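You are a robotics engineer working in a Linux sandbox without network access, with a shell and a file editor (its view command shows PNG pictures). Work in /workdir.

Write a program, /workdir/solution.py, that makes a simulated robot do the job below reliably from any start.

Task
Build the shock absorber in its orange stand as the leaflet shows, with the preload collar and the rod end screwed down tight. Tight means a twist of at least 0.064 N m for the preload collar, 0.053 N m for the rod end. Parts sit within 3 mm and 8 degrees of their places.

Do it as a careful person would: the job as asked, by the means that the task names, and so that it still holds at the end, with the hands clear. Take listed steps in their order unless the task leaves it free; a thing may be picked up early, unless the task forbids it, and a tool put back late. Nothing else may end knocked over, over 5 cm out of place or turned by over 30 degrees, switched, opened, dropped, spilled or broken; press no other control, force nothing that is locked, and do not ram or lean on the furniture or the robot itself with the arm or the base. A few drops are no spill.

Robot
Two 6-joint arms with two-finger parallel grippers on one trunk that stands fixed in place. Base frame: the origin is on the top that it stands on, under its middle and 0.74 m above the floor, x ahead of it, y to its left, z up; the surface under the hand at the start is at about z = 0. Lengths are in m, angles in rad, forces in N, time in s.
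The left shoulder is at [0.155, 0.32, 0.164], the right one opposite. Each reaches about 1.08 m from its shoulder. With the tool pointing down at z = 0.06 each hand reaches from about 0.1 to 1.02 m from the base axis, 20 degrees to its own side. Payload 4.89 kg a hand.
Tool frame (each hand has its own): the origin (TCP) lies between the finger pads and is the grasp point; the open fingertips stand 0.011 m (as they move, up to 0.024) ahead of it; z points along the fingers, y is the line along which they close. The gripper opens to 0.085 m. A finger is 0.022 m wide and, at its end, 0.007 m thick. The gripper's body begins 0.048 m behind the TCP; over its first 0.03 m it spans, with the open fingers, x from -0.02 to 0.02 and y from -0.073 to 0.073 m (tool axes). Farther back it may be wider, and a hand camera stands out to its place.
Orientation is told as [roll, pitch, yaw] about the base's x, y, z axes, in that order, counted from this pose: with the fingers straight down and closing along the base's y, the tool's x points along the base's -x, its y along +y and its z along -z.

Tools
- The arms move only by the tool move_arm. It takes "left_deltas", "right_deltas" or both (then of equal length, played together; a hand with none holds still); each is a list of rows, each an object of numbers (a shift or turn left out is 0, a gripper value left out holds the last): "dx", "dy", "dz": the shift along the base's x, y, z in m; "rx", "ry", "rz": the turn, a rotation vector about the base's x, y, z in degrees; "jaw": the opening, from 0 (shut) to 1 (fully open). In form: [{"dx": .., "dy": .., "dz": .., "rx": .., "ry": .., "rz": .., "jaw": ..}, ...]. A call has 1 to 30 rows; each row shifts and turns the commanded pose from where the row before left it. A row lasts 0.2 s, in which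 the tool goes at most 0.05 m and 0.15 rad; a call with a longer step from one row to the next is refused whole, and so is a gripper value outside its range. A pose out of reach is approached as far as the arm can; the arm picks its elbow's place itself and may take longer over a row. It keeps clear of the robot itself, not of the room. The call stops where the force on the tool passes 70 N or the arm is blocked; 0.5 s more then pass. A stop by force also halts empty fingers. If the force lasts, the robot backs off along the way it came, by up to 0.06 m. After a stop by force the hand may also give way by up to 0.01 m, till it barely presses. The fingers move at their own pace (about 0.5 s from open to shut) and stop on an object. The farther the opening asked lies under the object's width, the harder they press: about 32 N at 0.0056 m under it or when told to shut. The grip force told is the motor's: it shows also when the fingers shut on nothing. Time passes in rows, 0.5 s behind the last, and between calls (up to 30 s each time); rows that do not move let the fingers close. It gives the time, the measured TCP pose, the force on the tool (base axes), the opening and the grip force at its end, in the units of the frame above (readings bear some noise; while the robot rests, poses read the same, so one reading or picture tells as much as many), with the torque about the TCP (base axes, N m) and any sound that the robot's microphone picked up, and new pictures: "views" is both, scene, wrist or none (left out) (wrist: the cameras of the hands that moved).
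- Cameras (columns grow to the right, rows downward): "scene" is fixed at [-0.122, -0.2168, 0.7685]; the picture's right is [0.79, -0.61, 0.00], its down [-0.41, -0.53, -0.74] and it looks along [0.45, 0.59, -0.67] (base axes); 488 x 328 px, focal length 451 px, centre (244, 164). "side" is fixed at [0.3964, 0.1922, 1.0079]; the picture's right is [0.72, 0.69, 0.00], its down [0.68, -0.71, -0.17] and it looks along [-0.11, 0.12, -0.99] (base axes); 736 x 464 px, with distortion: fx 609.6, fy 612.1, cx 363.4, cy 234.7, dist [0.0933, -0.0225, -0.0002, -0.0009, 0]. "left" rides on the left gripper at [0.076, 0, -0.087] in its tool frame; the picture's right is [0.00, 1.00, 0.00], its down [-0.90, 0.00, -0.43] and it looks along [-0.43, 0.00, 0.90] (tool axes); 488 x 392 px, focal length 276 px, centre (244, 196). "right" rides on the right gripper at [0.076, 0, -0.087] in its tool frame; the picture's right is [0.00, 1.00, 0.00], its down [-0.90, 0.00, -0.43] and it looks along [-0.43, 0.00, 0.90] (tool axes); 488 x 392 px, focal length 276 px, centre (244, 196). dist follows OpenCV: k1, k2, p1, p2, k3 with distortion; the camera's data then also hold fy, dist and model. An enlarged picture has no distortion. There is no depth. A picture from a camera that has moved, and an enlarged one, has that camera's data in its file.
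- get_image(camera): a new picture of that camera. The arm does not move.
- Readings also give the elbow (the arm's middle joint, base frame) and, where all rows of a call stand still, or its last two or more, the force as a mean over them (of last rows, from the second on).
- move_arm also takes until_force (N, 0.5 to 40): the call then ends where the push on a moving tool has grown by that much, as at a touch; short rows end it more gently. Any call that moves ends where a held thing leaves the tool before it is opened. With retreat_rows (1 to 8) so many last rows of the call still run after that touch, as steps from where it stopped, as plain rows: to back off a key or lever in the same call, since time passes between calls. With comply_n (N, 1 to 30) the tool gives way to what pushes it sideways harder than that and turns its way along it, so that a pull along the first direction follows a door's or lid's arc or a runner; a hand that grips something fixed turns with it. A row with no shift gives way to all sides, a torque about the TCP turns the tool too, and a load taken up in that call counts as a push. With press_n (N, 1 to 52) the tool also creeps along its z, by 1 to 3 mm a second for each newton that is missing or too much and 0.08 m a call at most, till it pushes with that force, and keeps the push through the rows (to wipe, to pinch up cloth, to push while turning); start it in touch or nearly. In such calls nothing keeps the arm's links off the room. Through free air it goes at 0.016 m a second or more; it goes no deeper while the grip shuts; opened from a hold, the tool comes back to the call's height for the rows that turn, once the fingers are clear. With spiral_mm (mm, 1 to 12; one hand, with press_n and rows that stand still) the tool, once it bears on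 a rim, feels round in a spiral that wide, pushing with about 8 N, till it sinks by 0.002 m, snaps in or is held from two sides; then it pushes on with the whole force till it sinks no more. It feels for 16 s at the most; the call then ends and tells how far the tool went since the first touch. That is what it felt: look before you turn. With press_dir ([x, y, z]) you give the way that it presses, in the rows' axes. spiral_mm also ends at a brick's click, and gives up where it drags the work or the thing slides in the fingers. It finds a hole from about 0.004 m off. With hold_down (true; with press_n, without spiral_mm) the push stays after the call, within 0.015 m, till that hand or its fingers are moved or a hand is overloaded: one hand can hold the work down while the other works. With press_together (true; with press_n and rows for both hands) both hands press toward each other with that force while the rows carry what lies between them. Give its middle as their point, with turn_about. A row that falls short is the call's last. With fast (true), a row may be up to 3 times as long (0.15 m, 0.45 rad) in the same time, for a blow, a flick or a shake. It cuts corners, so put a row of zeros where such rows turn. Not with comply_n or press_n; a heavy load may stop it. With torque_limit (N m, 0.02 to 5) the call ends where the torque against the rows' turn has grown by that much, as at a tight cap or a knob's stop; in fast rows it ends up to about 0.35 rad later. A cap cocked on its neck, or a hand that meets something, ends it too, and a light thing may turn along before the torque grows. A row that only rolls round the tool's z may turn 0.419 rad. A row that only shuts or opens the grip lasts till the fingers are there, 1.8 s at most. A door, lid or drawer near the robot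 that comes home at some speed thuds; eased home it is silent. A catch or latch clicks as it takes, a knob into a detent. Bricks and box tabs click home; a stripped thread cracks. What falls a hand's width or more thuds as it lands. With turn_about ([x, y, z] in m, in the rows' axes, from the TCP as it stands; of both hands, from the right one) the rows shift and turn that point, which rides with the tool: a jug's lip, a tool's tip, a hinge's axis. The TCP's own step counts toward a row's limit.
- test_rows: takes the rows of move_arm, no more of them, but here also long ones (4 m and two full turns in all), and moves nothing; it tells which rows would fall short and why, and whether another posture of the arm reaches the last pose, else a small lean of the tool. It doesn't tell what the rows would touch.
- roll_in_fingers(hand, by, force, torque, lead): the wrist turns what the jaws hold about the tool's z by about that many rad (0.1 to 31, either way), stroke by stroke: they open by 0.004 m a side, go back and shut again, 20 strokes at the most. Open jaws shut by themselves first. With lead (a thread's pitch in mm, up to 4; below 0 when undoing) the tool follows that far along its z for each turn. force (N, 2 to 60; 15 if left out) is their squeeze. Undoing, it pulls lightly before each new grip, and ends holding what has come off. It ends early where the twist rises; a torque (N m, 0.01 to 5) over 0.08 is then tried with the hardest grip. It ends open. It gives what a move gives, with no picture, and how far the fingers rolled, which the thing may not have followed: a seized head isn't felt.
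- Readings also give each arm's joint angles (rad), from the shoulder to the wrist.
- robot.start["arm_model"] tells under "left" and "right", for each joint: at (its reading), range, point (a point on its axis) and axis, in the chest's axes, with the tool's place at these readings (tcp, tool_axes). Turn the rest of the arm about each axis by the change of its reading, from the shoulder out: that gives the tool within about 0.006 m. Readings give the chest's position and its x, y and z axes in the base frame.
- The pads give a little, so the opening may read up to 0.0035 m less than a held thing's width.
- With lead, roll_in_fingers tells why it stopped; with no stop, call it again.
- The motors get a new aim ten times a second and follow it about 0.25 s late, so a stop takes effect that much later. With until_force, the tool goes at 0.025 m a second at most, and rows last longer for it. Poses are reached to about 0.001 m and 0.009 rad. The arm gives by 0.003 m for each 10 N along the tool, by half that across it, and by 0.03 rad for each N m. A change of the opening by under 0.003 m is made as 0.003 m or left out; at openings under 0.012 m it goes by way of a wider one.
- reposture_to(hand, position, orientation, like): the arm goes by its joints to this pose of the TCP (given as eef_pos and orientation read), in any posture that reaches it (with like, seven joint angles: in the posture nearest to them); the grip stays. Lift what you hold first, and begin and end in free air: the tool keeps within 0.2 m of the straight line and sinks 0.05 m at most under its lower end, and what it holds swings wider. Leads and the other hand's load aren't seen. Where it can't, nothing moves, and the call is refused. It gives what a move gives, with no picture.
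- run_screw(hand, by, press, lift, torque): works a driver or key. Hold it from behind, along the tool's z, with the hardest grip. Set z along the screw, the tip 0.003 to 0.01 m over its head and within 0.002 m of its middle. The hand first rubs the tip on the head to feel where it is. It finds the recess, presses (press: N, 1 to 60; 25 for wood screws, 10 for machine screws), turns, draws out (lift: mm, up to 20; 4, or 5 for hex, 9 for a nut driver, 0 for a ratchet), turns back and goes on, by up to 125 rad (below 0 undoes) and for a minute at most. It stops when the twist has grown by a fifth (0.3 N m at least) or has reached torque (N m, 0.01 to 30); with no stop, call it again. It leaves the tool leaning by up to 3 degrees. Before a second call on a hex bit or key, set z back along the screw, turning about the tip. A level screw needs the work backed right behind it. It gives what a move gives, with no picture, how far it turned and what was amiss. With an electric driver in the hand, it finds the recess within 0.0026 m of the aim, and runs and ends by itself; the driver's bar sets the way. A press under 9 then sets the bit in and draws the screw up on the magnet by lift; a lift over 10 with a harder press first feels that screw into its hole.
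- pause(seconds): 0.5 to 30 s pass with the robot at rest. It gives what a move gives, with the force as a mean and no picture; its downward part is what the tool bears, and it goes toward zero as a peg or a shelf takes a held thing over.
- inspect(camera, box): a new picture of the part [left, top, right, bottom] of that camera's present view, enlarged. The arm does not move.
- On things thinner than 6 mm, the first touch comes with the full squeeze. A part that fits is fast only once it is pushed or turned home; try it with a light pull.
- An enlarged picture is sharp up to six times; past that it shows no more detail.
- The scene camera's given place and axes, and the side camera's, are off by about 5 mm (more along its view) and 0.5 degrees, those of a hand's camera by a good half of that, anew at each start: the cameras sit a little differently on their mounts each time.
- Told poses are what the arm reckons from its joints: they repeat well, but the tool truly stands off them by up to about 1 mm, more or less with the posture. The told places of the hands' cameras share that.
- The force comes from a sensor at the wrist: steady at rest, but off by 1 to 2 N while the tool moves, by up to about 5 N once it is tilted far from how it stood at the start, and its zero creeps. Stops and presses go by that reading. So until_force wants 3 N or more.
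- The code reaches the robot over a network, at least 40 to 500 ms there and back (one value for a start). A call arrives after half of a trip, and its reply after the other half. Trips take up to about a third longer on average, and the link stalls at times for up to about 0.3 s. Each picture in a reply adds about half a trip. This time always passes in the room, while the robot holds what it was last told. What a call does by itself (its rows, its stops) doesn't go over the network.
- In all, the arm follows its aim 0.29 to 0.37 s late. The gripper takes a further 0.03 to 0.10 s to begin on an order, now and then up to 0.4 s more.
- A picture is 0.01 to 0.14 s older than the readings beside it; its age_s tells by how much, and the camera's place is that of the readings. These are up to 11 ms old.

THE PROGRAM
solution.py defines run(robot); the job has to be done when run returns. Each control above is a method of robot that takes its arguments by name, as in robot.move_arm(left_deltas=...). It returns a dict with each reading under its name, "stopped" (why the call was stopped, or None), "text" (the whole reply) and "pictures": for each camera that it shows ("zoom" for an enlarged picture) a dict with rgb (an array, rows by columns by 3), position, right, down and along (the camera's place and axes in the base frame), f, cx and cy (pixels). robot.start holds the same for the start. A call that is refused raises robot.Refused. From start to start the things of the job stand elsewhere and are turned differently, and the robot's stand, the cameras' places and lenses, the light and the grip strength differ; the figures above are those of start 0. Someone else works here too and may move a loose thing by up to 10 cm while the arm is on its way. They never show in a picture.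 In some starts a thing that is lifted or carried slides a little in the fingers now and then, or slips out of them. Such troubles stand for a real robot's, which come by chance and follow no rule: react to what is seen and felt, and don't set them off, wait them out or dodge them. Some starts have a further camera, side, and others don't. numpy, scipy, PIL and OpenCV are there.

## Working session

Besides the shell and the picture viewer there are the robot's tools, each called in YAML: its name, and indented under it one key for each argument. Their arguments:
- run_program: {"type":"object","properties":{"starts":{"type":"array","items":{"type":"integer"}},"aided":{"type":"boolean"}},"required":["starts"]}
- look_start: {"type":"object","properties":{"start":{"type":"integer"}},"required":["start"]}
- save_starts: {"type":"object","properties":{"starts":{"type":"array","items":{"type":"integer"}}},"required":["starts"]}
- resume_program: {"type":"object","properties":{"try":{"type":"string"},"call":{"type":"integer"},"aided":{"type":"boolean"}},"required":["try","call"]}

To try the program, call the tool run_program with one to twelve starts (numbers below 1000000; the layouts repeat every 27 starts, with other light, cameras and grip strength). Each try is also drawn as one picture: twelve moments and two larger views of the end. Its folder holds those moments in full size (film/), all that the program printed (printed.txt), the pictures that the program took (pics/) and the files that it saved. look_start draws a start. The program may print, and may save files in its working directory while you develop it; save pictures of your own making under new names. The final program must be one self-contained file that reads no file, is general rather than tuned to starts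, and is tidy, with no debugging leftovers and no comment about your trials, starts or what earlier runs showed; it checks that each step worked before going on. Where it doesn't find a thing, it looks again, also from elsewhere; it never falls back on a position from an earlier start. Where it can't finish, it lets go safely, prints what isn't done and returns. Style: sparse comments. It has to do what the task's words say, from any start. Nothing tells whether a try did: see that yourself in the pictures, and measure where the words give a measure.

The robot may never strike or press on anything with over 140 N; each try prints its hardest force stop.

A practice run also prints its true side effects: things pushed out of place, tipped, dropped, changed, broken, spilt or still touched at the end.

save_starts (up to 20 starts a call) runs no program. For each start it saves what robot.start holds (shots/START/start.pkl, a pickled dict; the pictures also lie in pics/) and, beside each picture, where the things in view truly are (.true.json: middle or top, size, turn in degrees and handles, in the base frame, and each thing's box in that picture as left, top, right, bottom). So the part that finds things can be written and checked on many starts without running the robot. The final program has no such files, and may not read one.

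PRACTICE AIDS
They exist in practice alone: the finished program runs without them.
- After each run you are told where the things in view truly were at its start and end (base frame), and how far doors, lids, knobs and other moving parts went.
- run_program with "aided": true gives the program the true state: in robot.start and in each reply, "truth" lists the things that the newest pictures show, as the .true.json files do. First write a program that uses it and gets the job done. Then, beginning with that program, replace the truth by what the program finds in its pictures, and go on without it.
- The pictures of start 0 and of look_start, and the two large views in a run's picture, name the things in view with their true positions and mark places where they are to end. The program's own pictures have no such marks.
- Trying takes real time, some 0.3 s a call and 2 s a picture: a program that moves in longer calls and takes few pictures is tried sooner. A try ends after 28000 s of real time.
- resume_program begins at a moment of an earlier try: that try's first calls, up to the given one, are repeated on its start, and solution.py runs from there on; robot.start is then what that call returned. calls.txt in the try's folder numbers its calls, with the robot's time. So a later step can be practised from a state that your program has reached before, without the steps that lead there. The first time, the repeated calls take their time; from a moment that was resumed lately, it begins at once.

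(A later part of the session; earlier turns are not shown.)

View /tmp/m275.png

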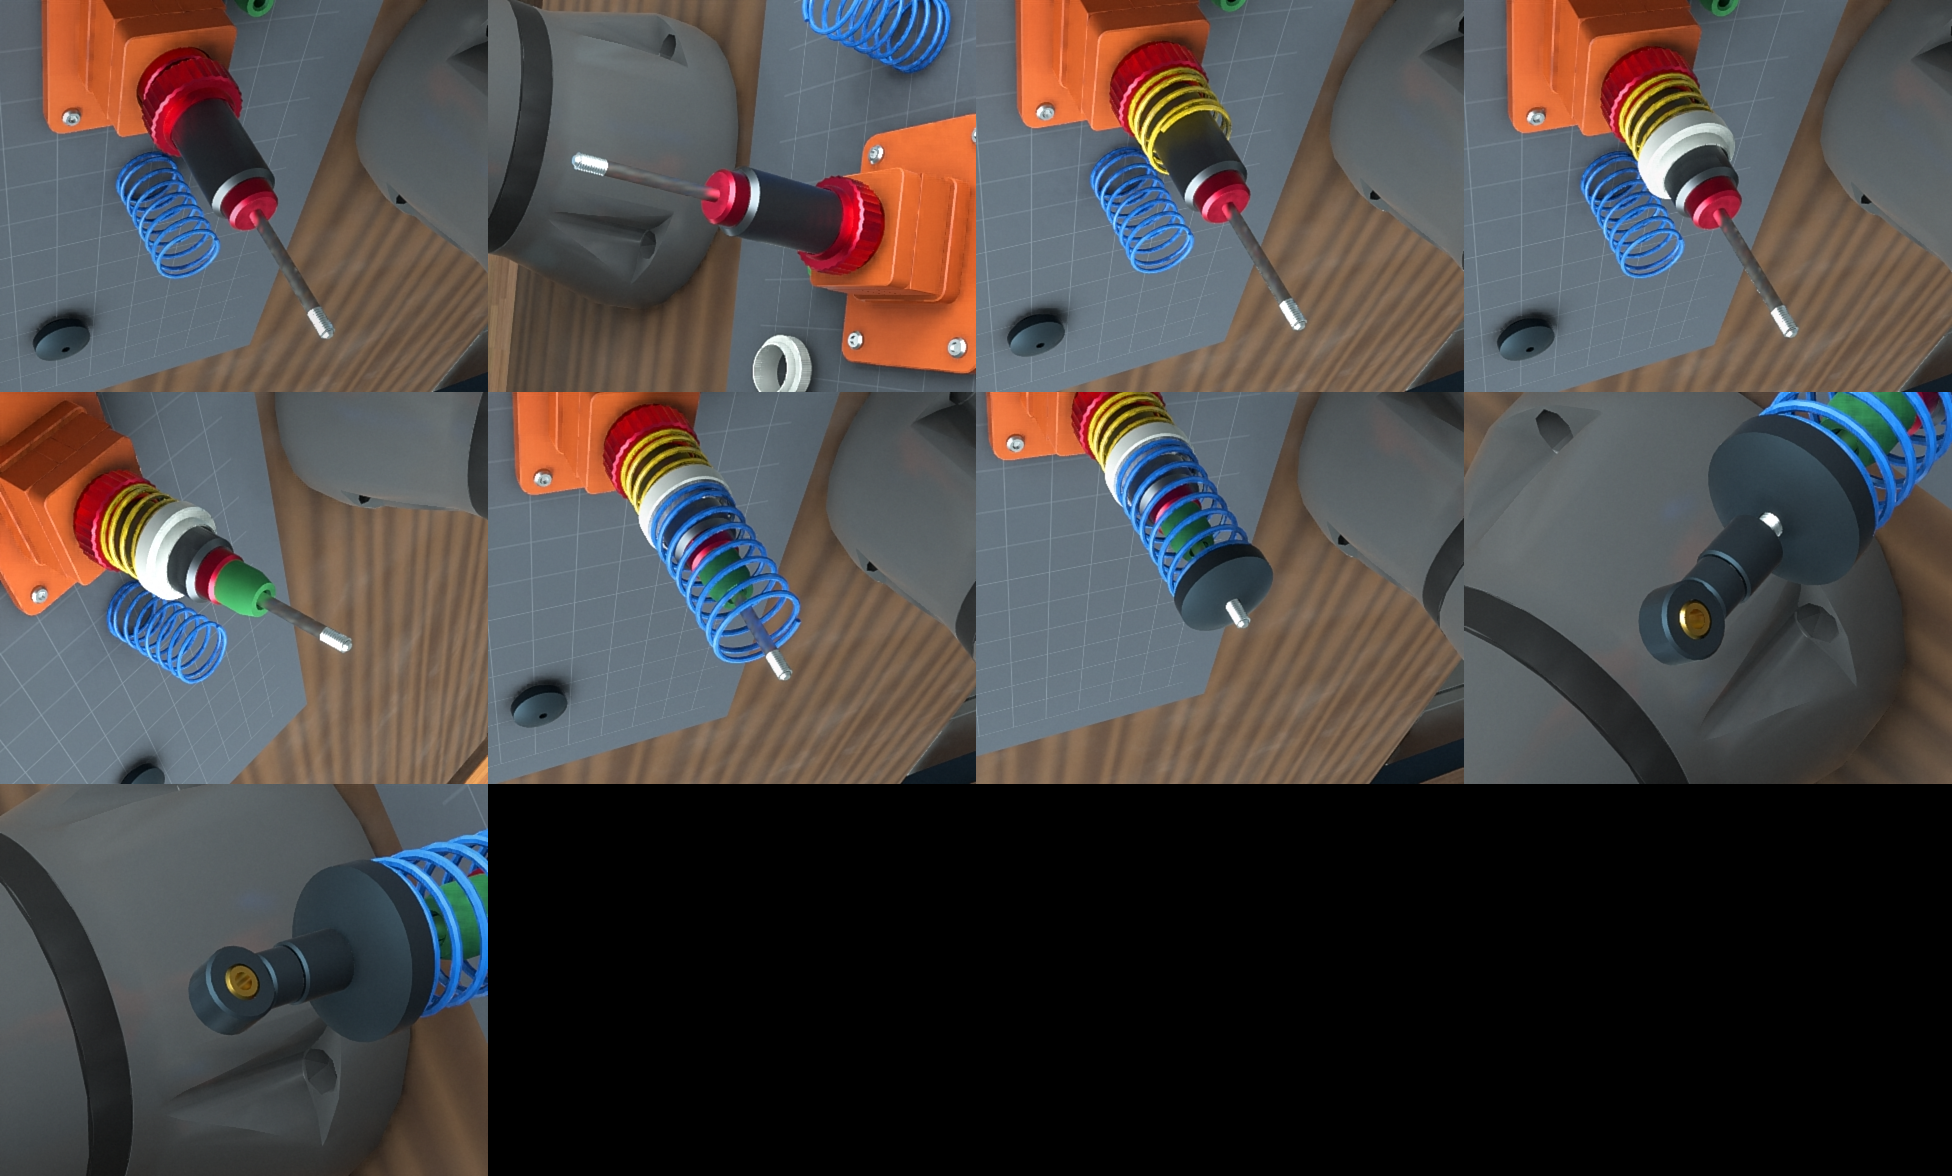

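run_program:
  starts: [285,286,287,288,289,290,291,292,293,294,295,296]

```text
start 285: the program ran to its end; ended at 778 s after 450 calls; force stops 0; side effects: none; picture: runs/085_start285/film.png
truly, at the start (base frame, m): short spring middle [0.373, 0.183, 0.009], turned 115.0 degrees; spring coupler middle [0.203, 0.414, 0.007], turned 5.0 degrees; bump stop middle [0.165, 0.25, 0.007], turned 80.0 degrees; long spring middle [0.422, 0.457, 0.023], turned 160.0 degrees; spring seat middle [0.332, 0.262, 0.006], turned -39.0 degrees; preload collar middle [0.255, 0.476, 0.006], turned 28.0 degrees; rod end middle [0.278, 0.058, 0.005], turned 3.0 degrees; shock body middle [0.25, 0.32, 0.075], turned -90.0 degrees; leaflet middle [0.561, 0.386, 0.133], turned -91.0 degrees; gearbox cover middle [0.325, -0.128, 0.016], turned -87.0 degrees; peg stand middle [0.31, 0.13, 0.009], turned -90.0 degrees
truly, at the end (base frame, m): short spring middle [0.25, 0.32, 0.058], turned -36.0 degrees; spring coupler middle [0.25, 0.32, 0.07], turned -36.0 degrees; bump stop middle [0.25, 0.32, 0.099], turned 61.0 degrees; long spring middle [0.249, 0.32, 0.096], turned -143.0 degrees; spring seat middle [0.25, 0.32, 0.121], turned -42.0 degrees; preload collar middle [0.25, 0.32, 0.046], turned 45.0 degrees; rod end middle [0.25, 0.32, 0.141], turned 91.0 degrees
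The shock absorber is built.

start 286: the program ran to its end; ended at 770 s after 447 calls; force stops 0; side effects: none; picture: runs/085_start286/film.png
truly, at the start (base frame, m): short spring middle [0.233, 0.209, 0.009], turned -142.0 degrees; spring coupler middle [0.171, 0.176, 0.007], turned -15.0 degrees; bump stop middle [0.117, 0.158, 0.007], turned -30.0 degrees; long spring middle [0.215, 0.262, 0.023], turned 73.0 degrees; spring seat middle [0.208, 0.434, 0.006], turned 71.0 degrees; preload collar middle [0.297, 0.454, 0.006], turned 152.0 degrees; rod end middle [0.312, 0.374, 0.005], turned 78.0 degrees; leaflet middle [0.54, 0.431, 0.133], turned -94.0 degrees; shock body middle [0.25, 0.32, 0.075], turned -90.0 degrees; peg stand middle [0.31, 0.13, 0.009], turned -90.0 degrees; gearbox cover middle [0.325, -0.128, 0.016], turned -87.0 degrees; skate bearing middle [0.226, -0.13, 0.017], turned -90.0 degrees; bearing rack middle [0.205, -0.13, 0.009], turned -90.0 degrees; skate bearing middle [0.226, -0.172, 0.017], turned -90.0 degrees
truly, at the end (base frame, m): short spring middle [0.25, 0.32, 0.058], turned -165.0 degrees; spring coupler middle [0.25, 0.32, 0.07], turned -84.0 degrees; bump stop middle [0.25, 0.32, 0.099], turned -94.0 degrees; long spring middle [0.249, 0.32, 0.096], turned 62.0 degrees; spring seat middle [0.25, 0.32, 0.121], turned 43.0 degrees; preload collar middle [0.25, 0.32, 0.046], turned 165.0 degrees; rod end middle [0.25, 0.32, 0.141], turned 90.0 degrees
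spring seat: it slipped out of the fingers
The shock absorber is built.

start 287: the program ran to its end; ended at 858 s after 486 calls; force stops 0; side effects: none; picture: runs/085_start287/film.png
truly, at the start (base frame, m): short spring middle [0.108, 0.139, 0.009], turned -93.0 degrees; spring coupler middle [0.355, 0.477, 0.007], turned 9.0 degrees; bump stop middle [0.29, 0.344, 0.007], turned -129.0 degrees; long spring middle [0.238, 0.379, 0.023], turned -126.0 degrees; spring seat middle [0.28, 0.195, 0.006], turned -103.0 degrees; preload collar middle [0.354, 0.348, 0.006], turned 24.0 degrees; rod end middle [0.201, 0.105, 0.005], turned 149.0 degrees; leaflet middle [0.547, 0.45, 0.133], turned -91.0 degrees; peg stand middle [0.31, 0.13, 0.009], turned -90.0 degrees; gearbox cover middle [0.325, -0.128, 0.016], turned -87.0 degrees; skate bearing middle [0.226, -0.088, 0.017], turned -90.0 degrees; shock body middle [0.25, 0.32, 0.075], turned -90.0 degrees
truly, at the end (base frame, m): short spring middle [0.25, 0.32, 0.058], turned 178.0 degrees; spring coupler middle [0.25, 0.32, 0.07], turned 13.0 degrees; bump stop middle [0.25, 0.32, 0.099], turned -144.0 degrees; long spring middle [0.25, 0.319, 0.096], turned -161.0 degrees; spring seat middle [0.25, 0.32, 0.121], turned -146.0 degrees; preload collar middle [0.25, 0.32, 0.046], turned 12.0 degrees; rod end middle [0.25, 0.32, 0.141], turned 90.0 degrees
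rod end: it slipped out of the fingers
The shock absorber is built.

start 288: the program ran to its end; ended at 798 s after 392 calls; force stops 0; side effects: none; picture: runs/085_start288/film.png
truly, at the start (base frame, m): short spring middle [0.194, 0.008, 0.009], turned 167.0 degrees; spring coupler middle [0.198, -0.14, 0.007], turned -76.0 degrees; bump stop middle [0.33, 0.047, 0.007], turned -139.0 degrees; long spring middle [0.451, -0.238, 0.023], turned -110.0 degrees; spring seat middle [0.335, -0.404, 0.006], turned -38.0 degrees; preload collar middle [0.281, -0.256, 0.006], turned 68.0 degrees; rod end middle [0.393, -0.149, 0.005], turned 29.0 degrees; leaflet middle [0.618, 0.044, 0.133], turned -93.0 degrees; gearbox cover middle [0.375, -0.578, 0.016], turned -87.0 degrees; skate bearing middle [0.276, -0.538, 0.017], turned -90.0 degrees; skate bearing middle [0.276, -0.58, 0.017], turned -90.0 degrees; skate bearing middle [0.276, -0.622, 0.017], turned -90.0 degrees; leaflet middle [0.619, -0.82, 0.133], turned -90.0 degrees; bearing rack middle [0.255, -0.58, 0.009], turned -90.0 degrees; peg stand middle [0.36, -0.32, 0.009], turned -90.0 degrees; shock body middle [0.3, -0.13, 0.075], turned -90.0 degrees
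truly, at the end (base frame, m): short spring middle [0.3, -0.13, 0.058], turned 125.0 degrees; spring coupler middle [0.3, -0.13, 0.07], turned -58.0 degrees; bump stop middle [0.3, -0.13, 0.099], turned -148.0 degrees; long spring middle [0.3, -0.13, 0.096], turned -33.0 degrees; spring seat middle [0.3, -0.13, 0.121], turned -132.0 degrees; preload collar middle [0.3, -0.13, 0.046], turned 35.0 degrees; rod end middle [0.3, -0.13, 0.141], turned -89.0 degrees
The shock absorber is built.

start 289: the program ran to its end; ended at 955 s after 409 calls; force stops 0; side effects: none; picture: runs/085_start289/film.png
truly, at the start (base frame, m): short spring middle [0.385, 0.329, 0.009], turned 66.0 degrees; spring coupler middle [0.206, 0.142, 0.007], turned 5.0 degrees; bump stop middle [0.363, -0.022, 0.007], turned 153.0 degrees; long spring middle [0.308, 0.347, 0.023], turned -80.0 degrees; spring seat middle [0.247, 0.262, 0.006], turned 104.0 degrees; preload collar middle [0.351, 0.227, 0.006], turned -93.0 degrees; rod end middle [0.338, 0.436, 0.005], turned -149.0 degrees; peg stand middle [0.36, 0.08, 0.009], turned -90.0 degrees; shock body middle [0.3, 0.27, 0.075], turned -90.0 degrees; gearbox cover middle [0.375, -0.178, 0.016], turned -87.0 degrees; leaflet middle [0.596, 0.338, 0.133], turned -98.0 degrees; skate bearing middle [0.276, -0.138, 0.017], turned -90.0 degrees; skate bearing middle [0.276, -0.18, 0.017], turned -90.0 degrees; skate bearing middle [0.234, -0.138, 0.017], turned -90.0 degrees; bearing rack middle [0.255, -0.18, 0.009], turned -90.0 degrees; skate bearing middle [0.234, -0.18, 0.017], turned -90.0 degrees
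truly, at the end (base frame, m): short spring middle [0.301, 0.27, 0.058], turned 70.0 degrees; spring coupler middle [0.3, 0.27, 0.07], turned -61.0 degrees; bump stop middle [0.3, 0.27, 0.099], turned 74.0 degrees; long spring middle [0.3, 0.27, 0.096], turned -118.0 degrees; spring seat middle [0.3, 0.27, 0.121], turned -122.0 degrees; preload collar middle [0.3, 0.27, 0.046], turned -111.0 degrees; rod end middle [0.3, 0.27, 0.141], turned 91.0 degrees
The shock absorber is built.

start 290: the program ran to its end; ended at 944 s after 467 calls; force stops 0; side effects: none; picture: runs/085_start290/film.png
truly, at the start (base frame, m): short spring middle [0.206, 0.444, 0.009], turned 43.0 degrees; spring coupler middle [0.291, 0.389, 0.007], turned 24.0 degrees; bump stop middle [0.234, 0.388, 0.007], turned -69.0 degrees; long spring middle [0.394, 0.417, 0.023], turned -71.0 degrees; spring seat middle [0.324, 0.204, 0.006], turned -118.0 degrees; preload collar middle [0.359, 0.295, 0.006], turned 113.0 degrees; rod end middle [0.259, 0.071, 0.005], turned -125.0 degrees; leaflet middle [0.548, 0.412, 0.133], turned -90.0 degrees; peg stand middle [0.31, 0.13, 0.009], turned -90.0 degrees; gearbox cover middle [0.325, -0.128, 0.016], turned -87.0 degrees; shock body middle [0.25, 0.32, 0.075], turned -90.0 degrees; skate bearing middle [0.226, -0.088, 0.017], turned -90.0 degrees; skate bearing middle [0.226, -0.13, 0.017], turned -90.0 degrees; skate bearing middle [0.184, -0.088, 0.017], turned -90.0 degrees
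truly, at the end (base frame, m): short spring middle [0.25, 0.32, 0.058], turned 38.0 degrees; spring coupler middle [0.25, 0.32, 0.07], turned 9.0 degrees; bump stop middle [0.25, 0.32, 0.099], turned -104.0 degrees; long spring middle [0.25, 0.32, 0.096], turned -48.0 degrees; spring seat middle [0.25, 0.32, 0.121], turned -145.0 degrees; preload collar middle [0.25, 0.32, 0.046], turned -90.0 degrees; rod end middle [0.25, 0.32, 0.141], turned 91.0 degrees
preload collar: the fingers did not close on it
The shock absorber is built.

start 291: the program ran to its end; ended at 716 s after 371 calls; force stops 0; side effects: none; picture: runs/085_start291/film.png
truly, at the start (base frame, m): short spring middle [0.326, -0.264, 0.009], turned 126.0 degrees; spring coupler middle [0.428, 0.03, 0.007], turned -120.0 degrees; bump stop middle [0.387, -0.052, 0.007], turned 80.0 degrees; long spring middle [0.277, 0.071, 0.023], turned 88.0 degrees; spring seat middle [0.185, -0.109, 0.006], turned -75.0 degrees; preload collar middle [0.272, -0.281, 0.006], turned -83.0 degrees; rod end middle [0.355, -0.175, 0.005], turned -13.0 degrees; leaflet middle [0.607, -0.011, 0.133], turned -95.0 degrees; shock body middle [0.3, -0.13, 0.075], turned -90.0 degrees; gearbox cover middle [0.375, -0.578, 0.016], turned -87.0 degrees; skate bearing middle [0.276, -0.538, 0.017], turned -90.0 degrees; skate bearing middle [0.276, -0.58, 0.017], turned -90.0 degrees; peg stand middle [0.36, -0.32, 0.009], turned -90.0 degrees; skate bearing middle [0.276, -0.622, 0.017], turned -90.0 degrees; bearing rack middle [0.255, -0.58, 0.009], turned -90.0 degrees; skate bearing middle [0.234, -0.622, 0.017], turned -90.0 degrees
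truly, at the end (base frame, m): short spring middle [0.3, -0.13, 0.058], turned 26.0 degrees; spring coupler middle [0.3, -0.13, 0.07], turned -109.0 degrees; bump stop middle [0.3, -0.13, 0.099], turned 72.0 degrees; long spring middle [0.299, -0.13, 0.096], turned 69.0 degrees; spring seat middle [0.3, -0.13, 0.121], turned -65.0 degrees; preload collar middle [0.3, -0.13, 0.046], turned -135.0 degrees; rod end middle [0.3, -0.13, 0.141], turned -90.0 degrees
The shock absorber is built.

start 292: the program ran to its end; ended at 739 s after 375 calls; force stops 0; side effects: none; picture: runs/085_start292/film.png
truly, at the start (base frame, m): short spring middle [0.244, 0.136, 0.009], turned 18.0 degrees; spring coupler middle [0.23, 0.23, 0.007], turned -130.0 degrees; bump stop middle [0.237, 0.05, 0.007], turned 168.0 degrees; long spring middle [0.204, 0.35, 0.023], turned 162.0 degrees; spring seat middle [0.442, 0.11, 0.006], turned -79.0 degrees; preload collar middle [0.364, 0.153, 0.006], turned 179.0 degrees; rod end middle [0.192, -0.016, 0.005], turned 98.0 degrees; leaflet middle [0.59, 0.362, 0.133], turned -92.0 degrees; peg stand middle [0.36, -0.02, 0.009], turned -90.0 degrees; shock body middle [0.3, 0.17, 0.075], turned -90.0 degrees
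truly, at the end (base frame, m): short spring middle [0.3, 0.17, 0.058], turned -68.0 degrees; spring coupler middle [0.3, 0.17, 0.07], turned -116.0 degrees; bump stop middle [0.3, 0.17, 0.099], turned -167.0 degrees; long spring middle [0.3, 0.17, 0.096], turned -125.0 degrees; spring seat middle [0.3, 0.17, 0.121], turned -138.0 degrees; preload collar middle [0.3, 0.17, 0.046], turned 172.0 degrees; rod end middle [0.3, 0.17, 0.141], turned -90.0 degrees
The shock absorber is built.

start 293: the program ran to its end; ended at 1112 s after 558 calls; force stops 0; side effects: none; picture: runs/085_start293/film.png
truly, at the start (base frame, m): short spring middle [0.373, -0.01, 0.009], turned 148.0 degrees; spring coupler middle [0.215, 0.318, 0.007], turned 168.0 degrees; bump stop middle [0.252, 0.254, 0.007], turned -168.0 degrees; long spring middle [0.185, 0.467, 0.023], turned 172.0 degrees; spring seat middle [0.288, 0.037, 0.006], turned 113.0 degrees; preload collar middle [0.352, 0.342, 0.006], turned -5.0 degrees; rod end middle [0.377, 0.259, 0.005], turned 42.0 degrees; peg stand middle [0.36, 0.08, 0.009], turned -90.0 degrees; leaflet middle [0.603, 0.247, 0.133], turned -85.0 degrees; gearbox cover middle [0.375, -0.178, 0.016], turned -87.0 degrees; shock body middle [0.3, 0.27, 0.075], turned -90.0 degrees; skate bearing middle [0.276, -0.138, 0.017], turned -90.0 degrees; skate bearing middle [0.276, -0.18, 0.017], turned -90.0 degrees; skate bearing middle [0.234, -0.138, 0.017], turned -90.0 degrees; bearing rack middle [0.255, -0.18, 0.009], turned -90.0 degrees; skate bearing middle [0.234, -0.18, 0.017], turned -90.0 degrees
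truly, at the end (base frame, m): short spring middle [0.3, 0.27, 0.058], turned 73.0 degrees; spring coupler middle [0.3, 0.27, 0.07], turned -108.0 degrees; bump stop middle [0.3, 0.27, 0.099], turned -25.0 degrees; long spring middle [0.3, 0.269, 0.096], turned 155.0 degrees; spring seat middle [0.3, 0.27, 0.121], turned 56.0 degrees; preload collar middle [0.3, 0.27, 0.046], turned -13.0 degrees; rod end middle [0.3, 0.27, 0.141], turned -90.0 degrees
rod end: the fingers did not close on it
rod end: it slipped out of the fingers
The shock absorber is built.

start 294: the program ran to its end; ended at 861 s after 440 calls; force stops 0; side effects: none; picture: runs/085_start294/film.png
truly, at the start (base frame, m): short spring middle [0.215, 0.121, 0.009], turned 94.0 degrees; spring coupler middle [0.098, 0.244, 0.007], turned -52.0 degrees; bump stop middle [0.164, 0.285, 0.007], turned -145.0 degrees; long spring middle [0.171, 0.202, 0.023], turned 77.0 degrees; spring seat middle [0.177, 0.333, 0.006], turned 69.0 degrees; preload collar middle [0.306, 0.434, 0.006], turned -103.0 degrees; rod end middle [0.209, 0.259, 0.005], turned 27.0 degrees; leaflet middle [0.553, 0.359, 0.133], turned -83.0 degrees; shock body middle [0.25, 0.32, 0.075], turned -90.0 degrees; peg stand middle [0.31, 0.13, 0.009], turned -90.0 degrees; gearbox cover middle [0.325, -0.128, 0.016], turned -87.0 degrees
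truly, at the end (base frame, m): short spring middle [0.25, 0.32, 0.058], turned 30.0 degrees; spring coupler middle [0.25, 0.32, 0.07], turned -87.0 degrees; bump stop middle [0.25, 0.32, 0.099], turned -119.0 degrees; long spring middle [0.249, 0.32, 0.096], turned 32.0 degrees; spring seat middle [0.25, 0.32, 0.121], turned 30.0 degrees; preload collar middle [0.25, 0.32, 0.046], turned -81.0 degrees; rod end middle [0.25, 0.32, 0.141], turned 90.0 degrees
spring seat: the fingers did not close on it
The shock absorber is built.

start 295: the program ran to its end; ended at 866 s after 475 calls; force stops 0; side effects: none; picture: runs/085_start295/film.png
truly, at the start (base frame, m): short spring middle [0.247, 0.095, 0.009], turned 138.0 degrees; spring coupler middle [0.345, 0.5, 0.007], turned 137.0 degrees; bump stop middle [0.378, 0.283, 0.007], turned -165.0 degrees; long spring middle [0.164, 0.303, 0.023], turned -164.0 degrees; spring seat middle [0.308, 0.091, 0.006], turned 70.0 degrees; preload collar middle [0.418, 0.469, 0.006], turned 68.0 degrees; rod end middle [0.423, 0.215, 0.005], turned 146.0 degrees; leaflet middle [0.559, 0.466, 0.133], turned -91.0 degrees; gearbox cover middle [0.325, -0.078, 0.016], turned -87.0 degrees; skate bearing middle [0.226, -0.038, 0.017], turned -90.0 degrees; shock body middle [0.25, 0.37, 0.075], turned -90.0 degrees; peg stand middle [0.31, 0.18, 0.009], turned -90.0 degrees; skate bearing middle [0.226, -0.08, 0.017], turned -90.0 degrees; skate bearing middle [0.226, -0.122, 0.017], turned -90.0 degrees; bearing rack middle [0.205, -0.08, 0.009], turned -90.0 degrees
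truly, at the end (base frame, m): short spring middle [0.25, 0.37, 0.058], turned 58.0 degrees; spring coupler middle [0.25, 0.37, 0.07], turned 167.0 degrees; bump stop middle [0.25, 0.37, 0.099], turned -160.0 degrees; long spring middle [0.25, 0.37, 0.096], turned -175.0 degrees; spring seat middle [0.25, 0.37, 0.121], turned -9.0 degrees; preload collar middle [0.25, 0.37, 0.046], turned 106.0 degrees; rod end middle [0.25, 0.37, 0.141], turned 90.0 degrees
bump stop: it slipped out of the fingers
The shock absorber is built.

start 296: the program ran to its end; ended at 783 s after 435 calls; force stops 0; side effects: none; picture: runs/085_start296/film.png
truly, at the start (base frame, m): short spring middle [0.416, 0.28, 0.009], turned -141.0 degrees; spring coupler middle [0.3, 0.242, 0.007], turned -29.0 degrees; bump stop middle [0.338, 0.504, 0.007], turned 25.0 degrees; long spring middle [0.24, 0.285, 0.023], turned -2.0 degrees; spring seat middle [0.317, 0.075, 0.006], turned -82.0 degrees; preload collar middle [0.389, 0.348, 0.006], turned -102.0 degrees; rod end middle [0.325, 0.435, 0.005], turned 11.0 degrees; peg stand middle [0.36, 0.13, 0.009], turned -90.0 degrees; gearbox cover middle [0.375, -0.128, 0.016], turned -87.0 degrees; skate bearing middle [0.276, -0.088, 0.017], turned -90.0 degrees; skate bearing middle [0.234, -0.088, 0.017], turned -90.0 degrees; skate bearing middle [0.276, -0.13, 0.017], turned -90.0 degrees; shock body middle [0.3, 0.32, 0.075], turned -90.0 degrees; skate bearing middle [0.234, -0.13, 0.017], turned -90.0 degrees; bearing rack middle [0.255, -0.13, 0.009], turned -90.0 degrees; skate bearing middle [0.276, -0.172, 0.017], turned -90.0 degrees
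truly, at the end (base frame, m): short spring middle [0.3, 0.32, 0.058], turned -123.0 degrees; spring coupler middle [0.301, 0.32, 0.07], turned -50.0 degrees; bump stop middle [0.3, 0.32, 0.099], turned 54.0 degrees; long spring middle [0.301, 0.32, 0.096], turned 17.0 degrees; spring seat middle [0.3, 0.32, 0.121], turned -165.0 degrees; preload collar middle [0.3, 0.32, 0.046], turned -74.0 degrees; rod end middle [0.3, 0.32, 0.141], turned 90.0 degrees
short spring: the fingers did not close on it
The shock absorber is built.
```

View /workdir/runs/085_start293/film.png

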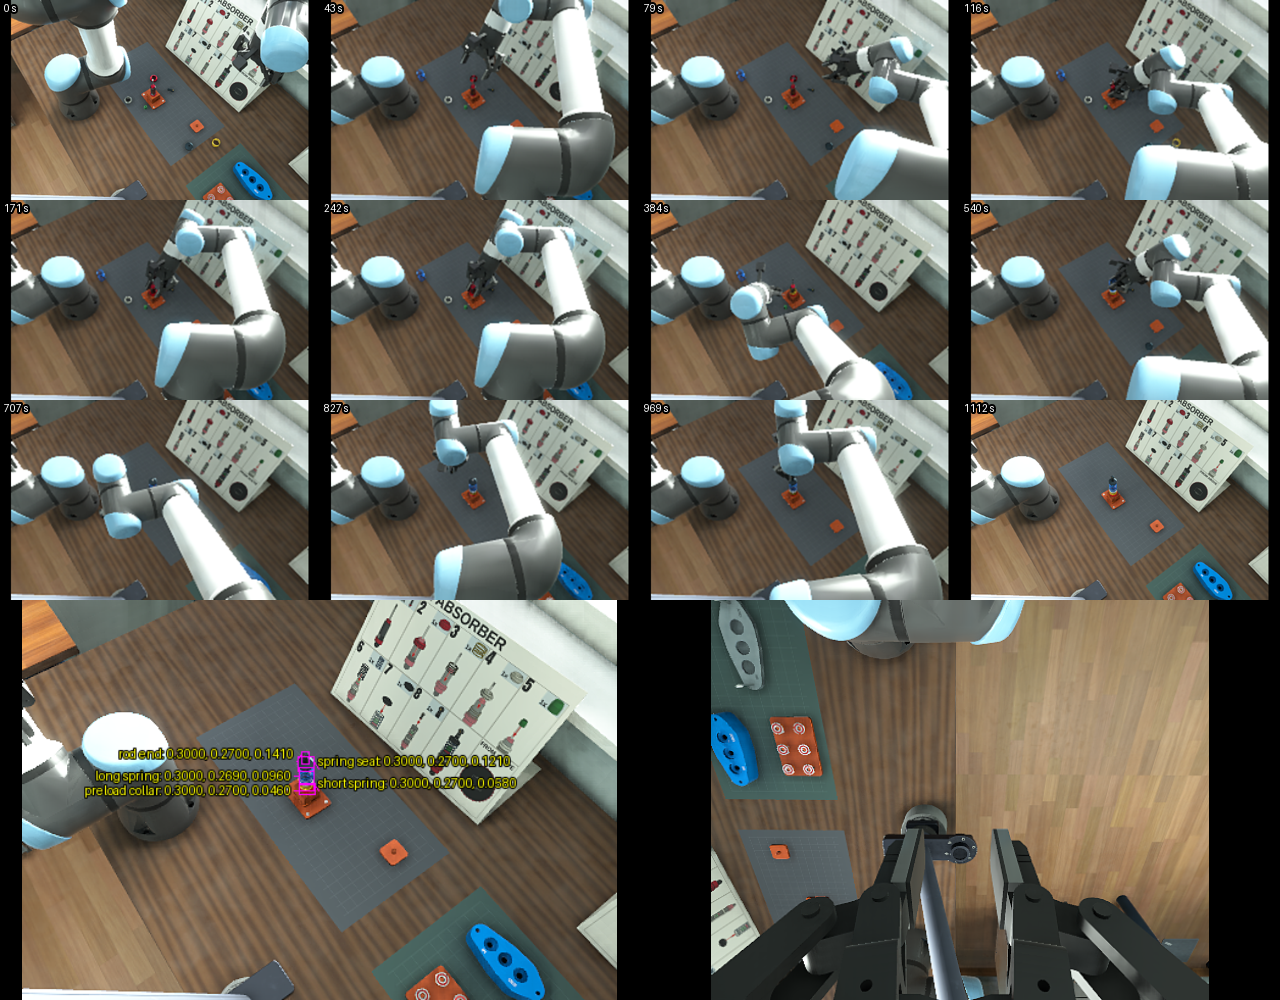

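```bash
cd /workdir && ls runs/085_start293 && tail -25 runs/085_start293/calls.txt | cut -c1-260; echo; grep -n "#" solution.py | cut -c1-170; echo; grep -nE "open\(|pickle|truth|imwrite|\.save\(" solution.py; grep -n "TIGHT\|tight" solution.py | cut -c1-170
```

```text
calls.txt
film
film.png
pics
printed.txt
solution.py
534 1039.5 s move_arm
535 1045.2 s move_arm
536 1046.6 s move_arm
537 1052.1 s move_arm
538 1053.5 s move_arm
539 1059.1 s move_arm
540 1060.5 s move_arm
541 1066.1 s move_arm
542 1067.5 s move_arm
543 1073.1 s move_arm
544 1074.4 s move_arm
545 1080.0 s move_arm
546 1081.5 s move_arm
547 1087.0 s move_arm
548 1088.5 s move_arm
549 1094.0 s move_arm
550 1095.4 s move_arm
551 1097.0 s move_arm
552 1097.4 s test_rows
553 1100.7 s move_arm
554 1101.1 s inspect
555 1103.0 s move_arm
556 1103.6 s test_rows
557 1110.6 s move_arm
558 1112.0 s move_arm

62:# ---------------------------------------------------------------- kinematics
177:# ---------------------------------------------------------------- solids, as distance functions
317:# ---------------------------------------------------------------- pictures
449:# ---------------------------------------------------------------- shapes
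694:    if shape is ROD_END:  # the eye lies flat, on its edge, or is on top
728:# ---------------------------------------------------------------- arms
865:# ---------------------------------------------------------------- the table
932:# ---------------------------------------------------------------- the job
934:TILT = rad(38.6)  # at this tilt the camera stands straight over what the fingers hold
938:TIGHT = 0.09  # N m, with room for the sensor's noise
941:# offset moves the fingers ahead and up from their usual place; end is the tilt for setting the part down again,
942:# or None if it goes on the stack.
987:    # moving about
1025:        # Fingers that open too near the robot make the arm jump: shifts along their line test the room for that.
1047:    # looking
1177:    # choosing a grasp
1238:    # handling
1328:    # on the stack
1443:        if shape in (COUPLER, SEAT):  # their edges may be faint, but each hides the top of the spring under it
1484:            if feeling:  # the pads slip more easily at some angles than at others, so these short swings vary
1512:        ends = self.eye_heading + rad([90, -90]) - rad(2)  # the body turns by that much in its stand
1534:    # the steps

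938:TIGHT = 0.09  # N m, with room for the sensor's noise
1383:        """A heading for setting the rod end down, such that its eye comes parallel as it comes tight."""
1459:    def tighten_collar(self):
1491:            firm += feeling and twist > TIGHT
1497:        raise Trouble('it did not come tight')
1499:    def tighten_rod_end(self, part):
1526:            if twist > TIGHT and self.turns > 5:
1532:        raise Trouble('it did not come tight')
1575:        """Takes the next step with a part; True once it sits on the stack and, if it has a thread, is tight."""
1591:                self.tighten_collar()
1593:                self.tighten_rod_end(part)
```

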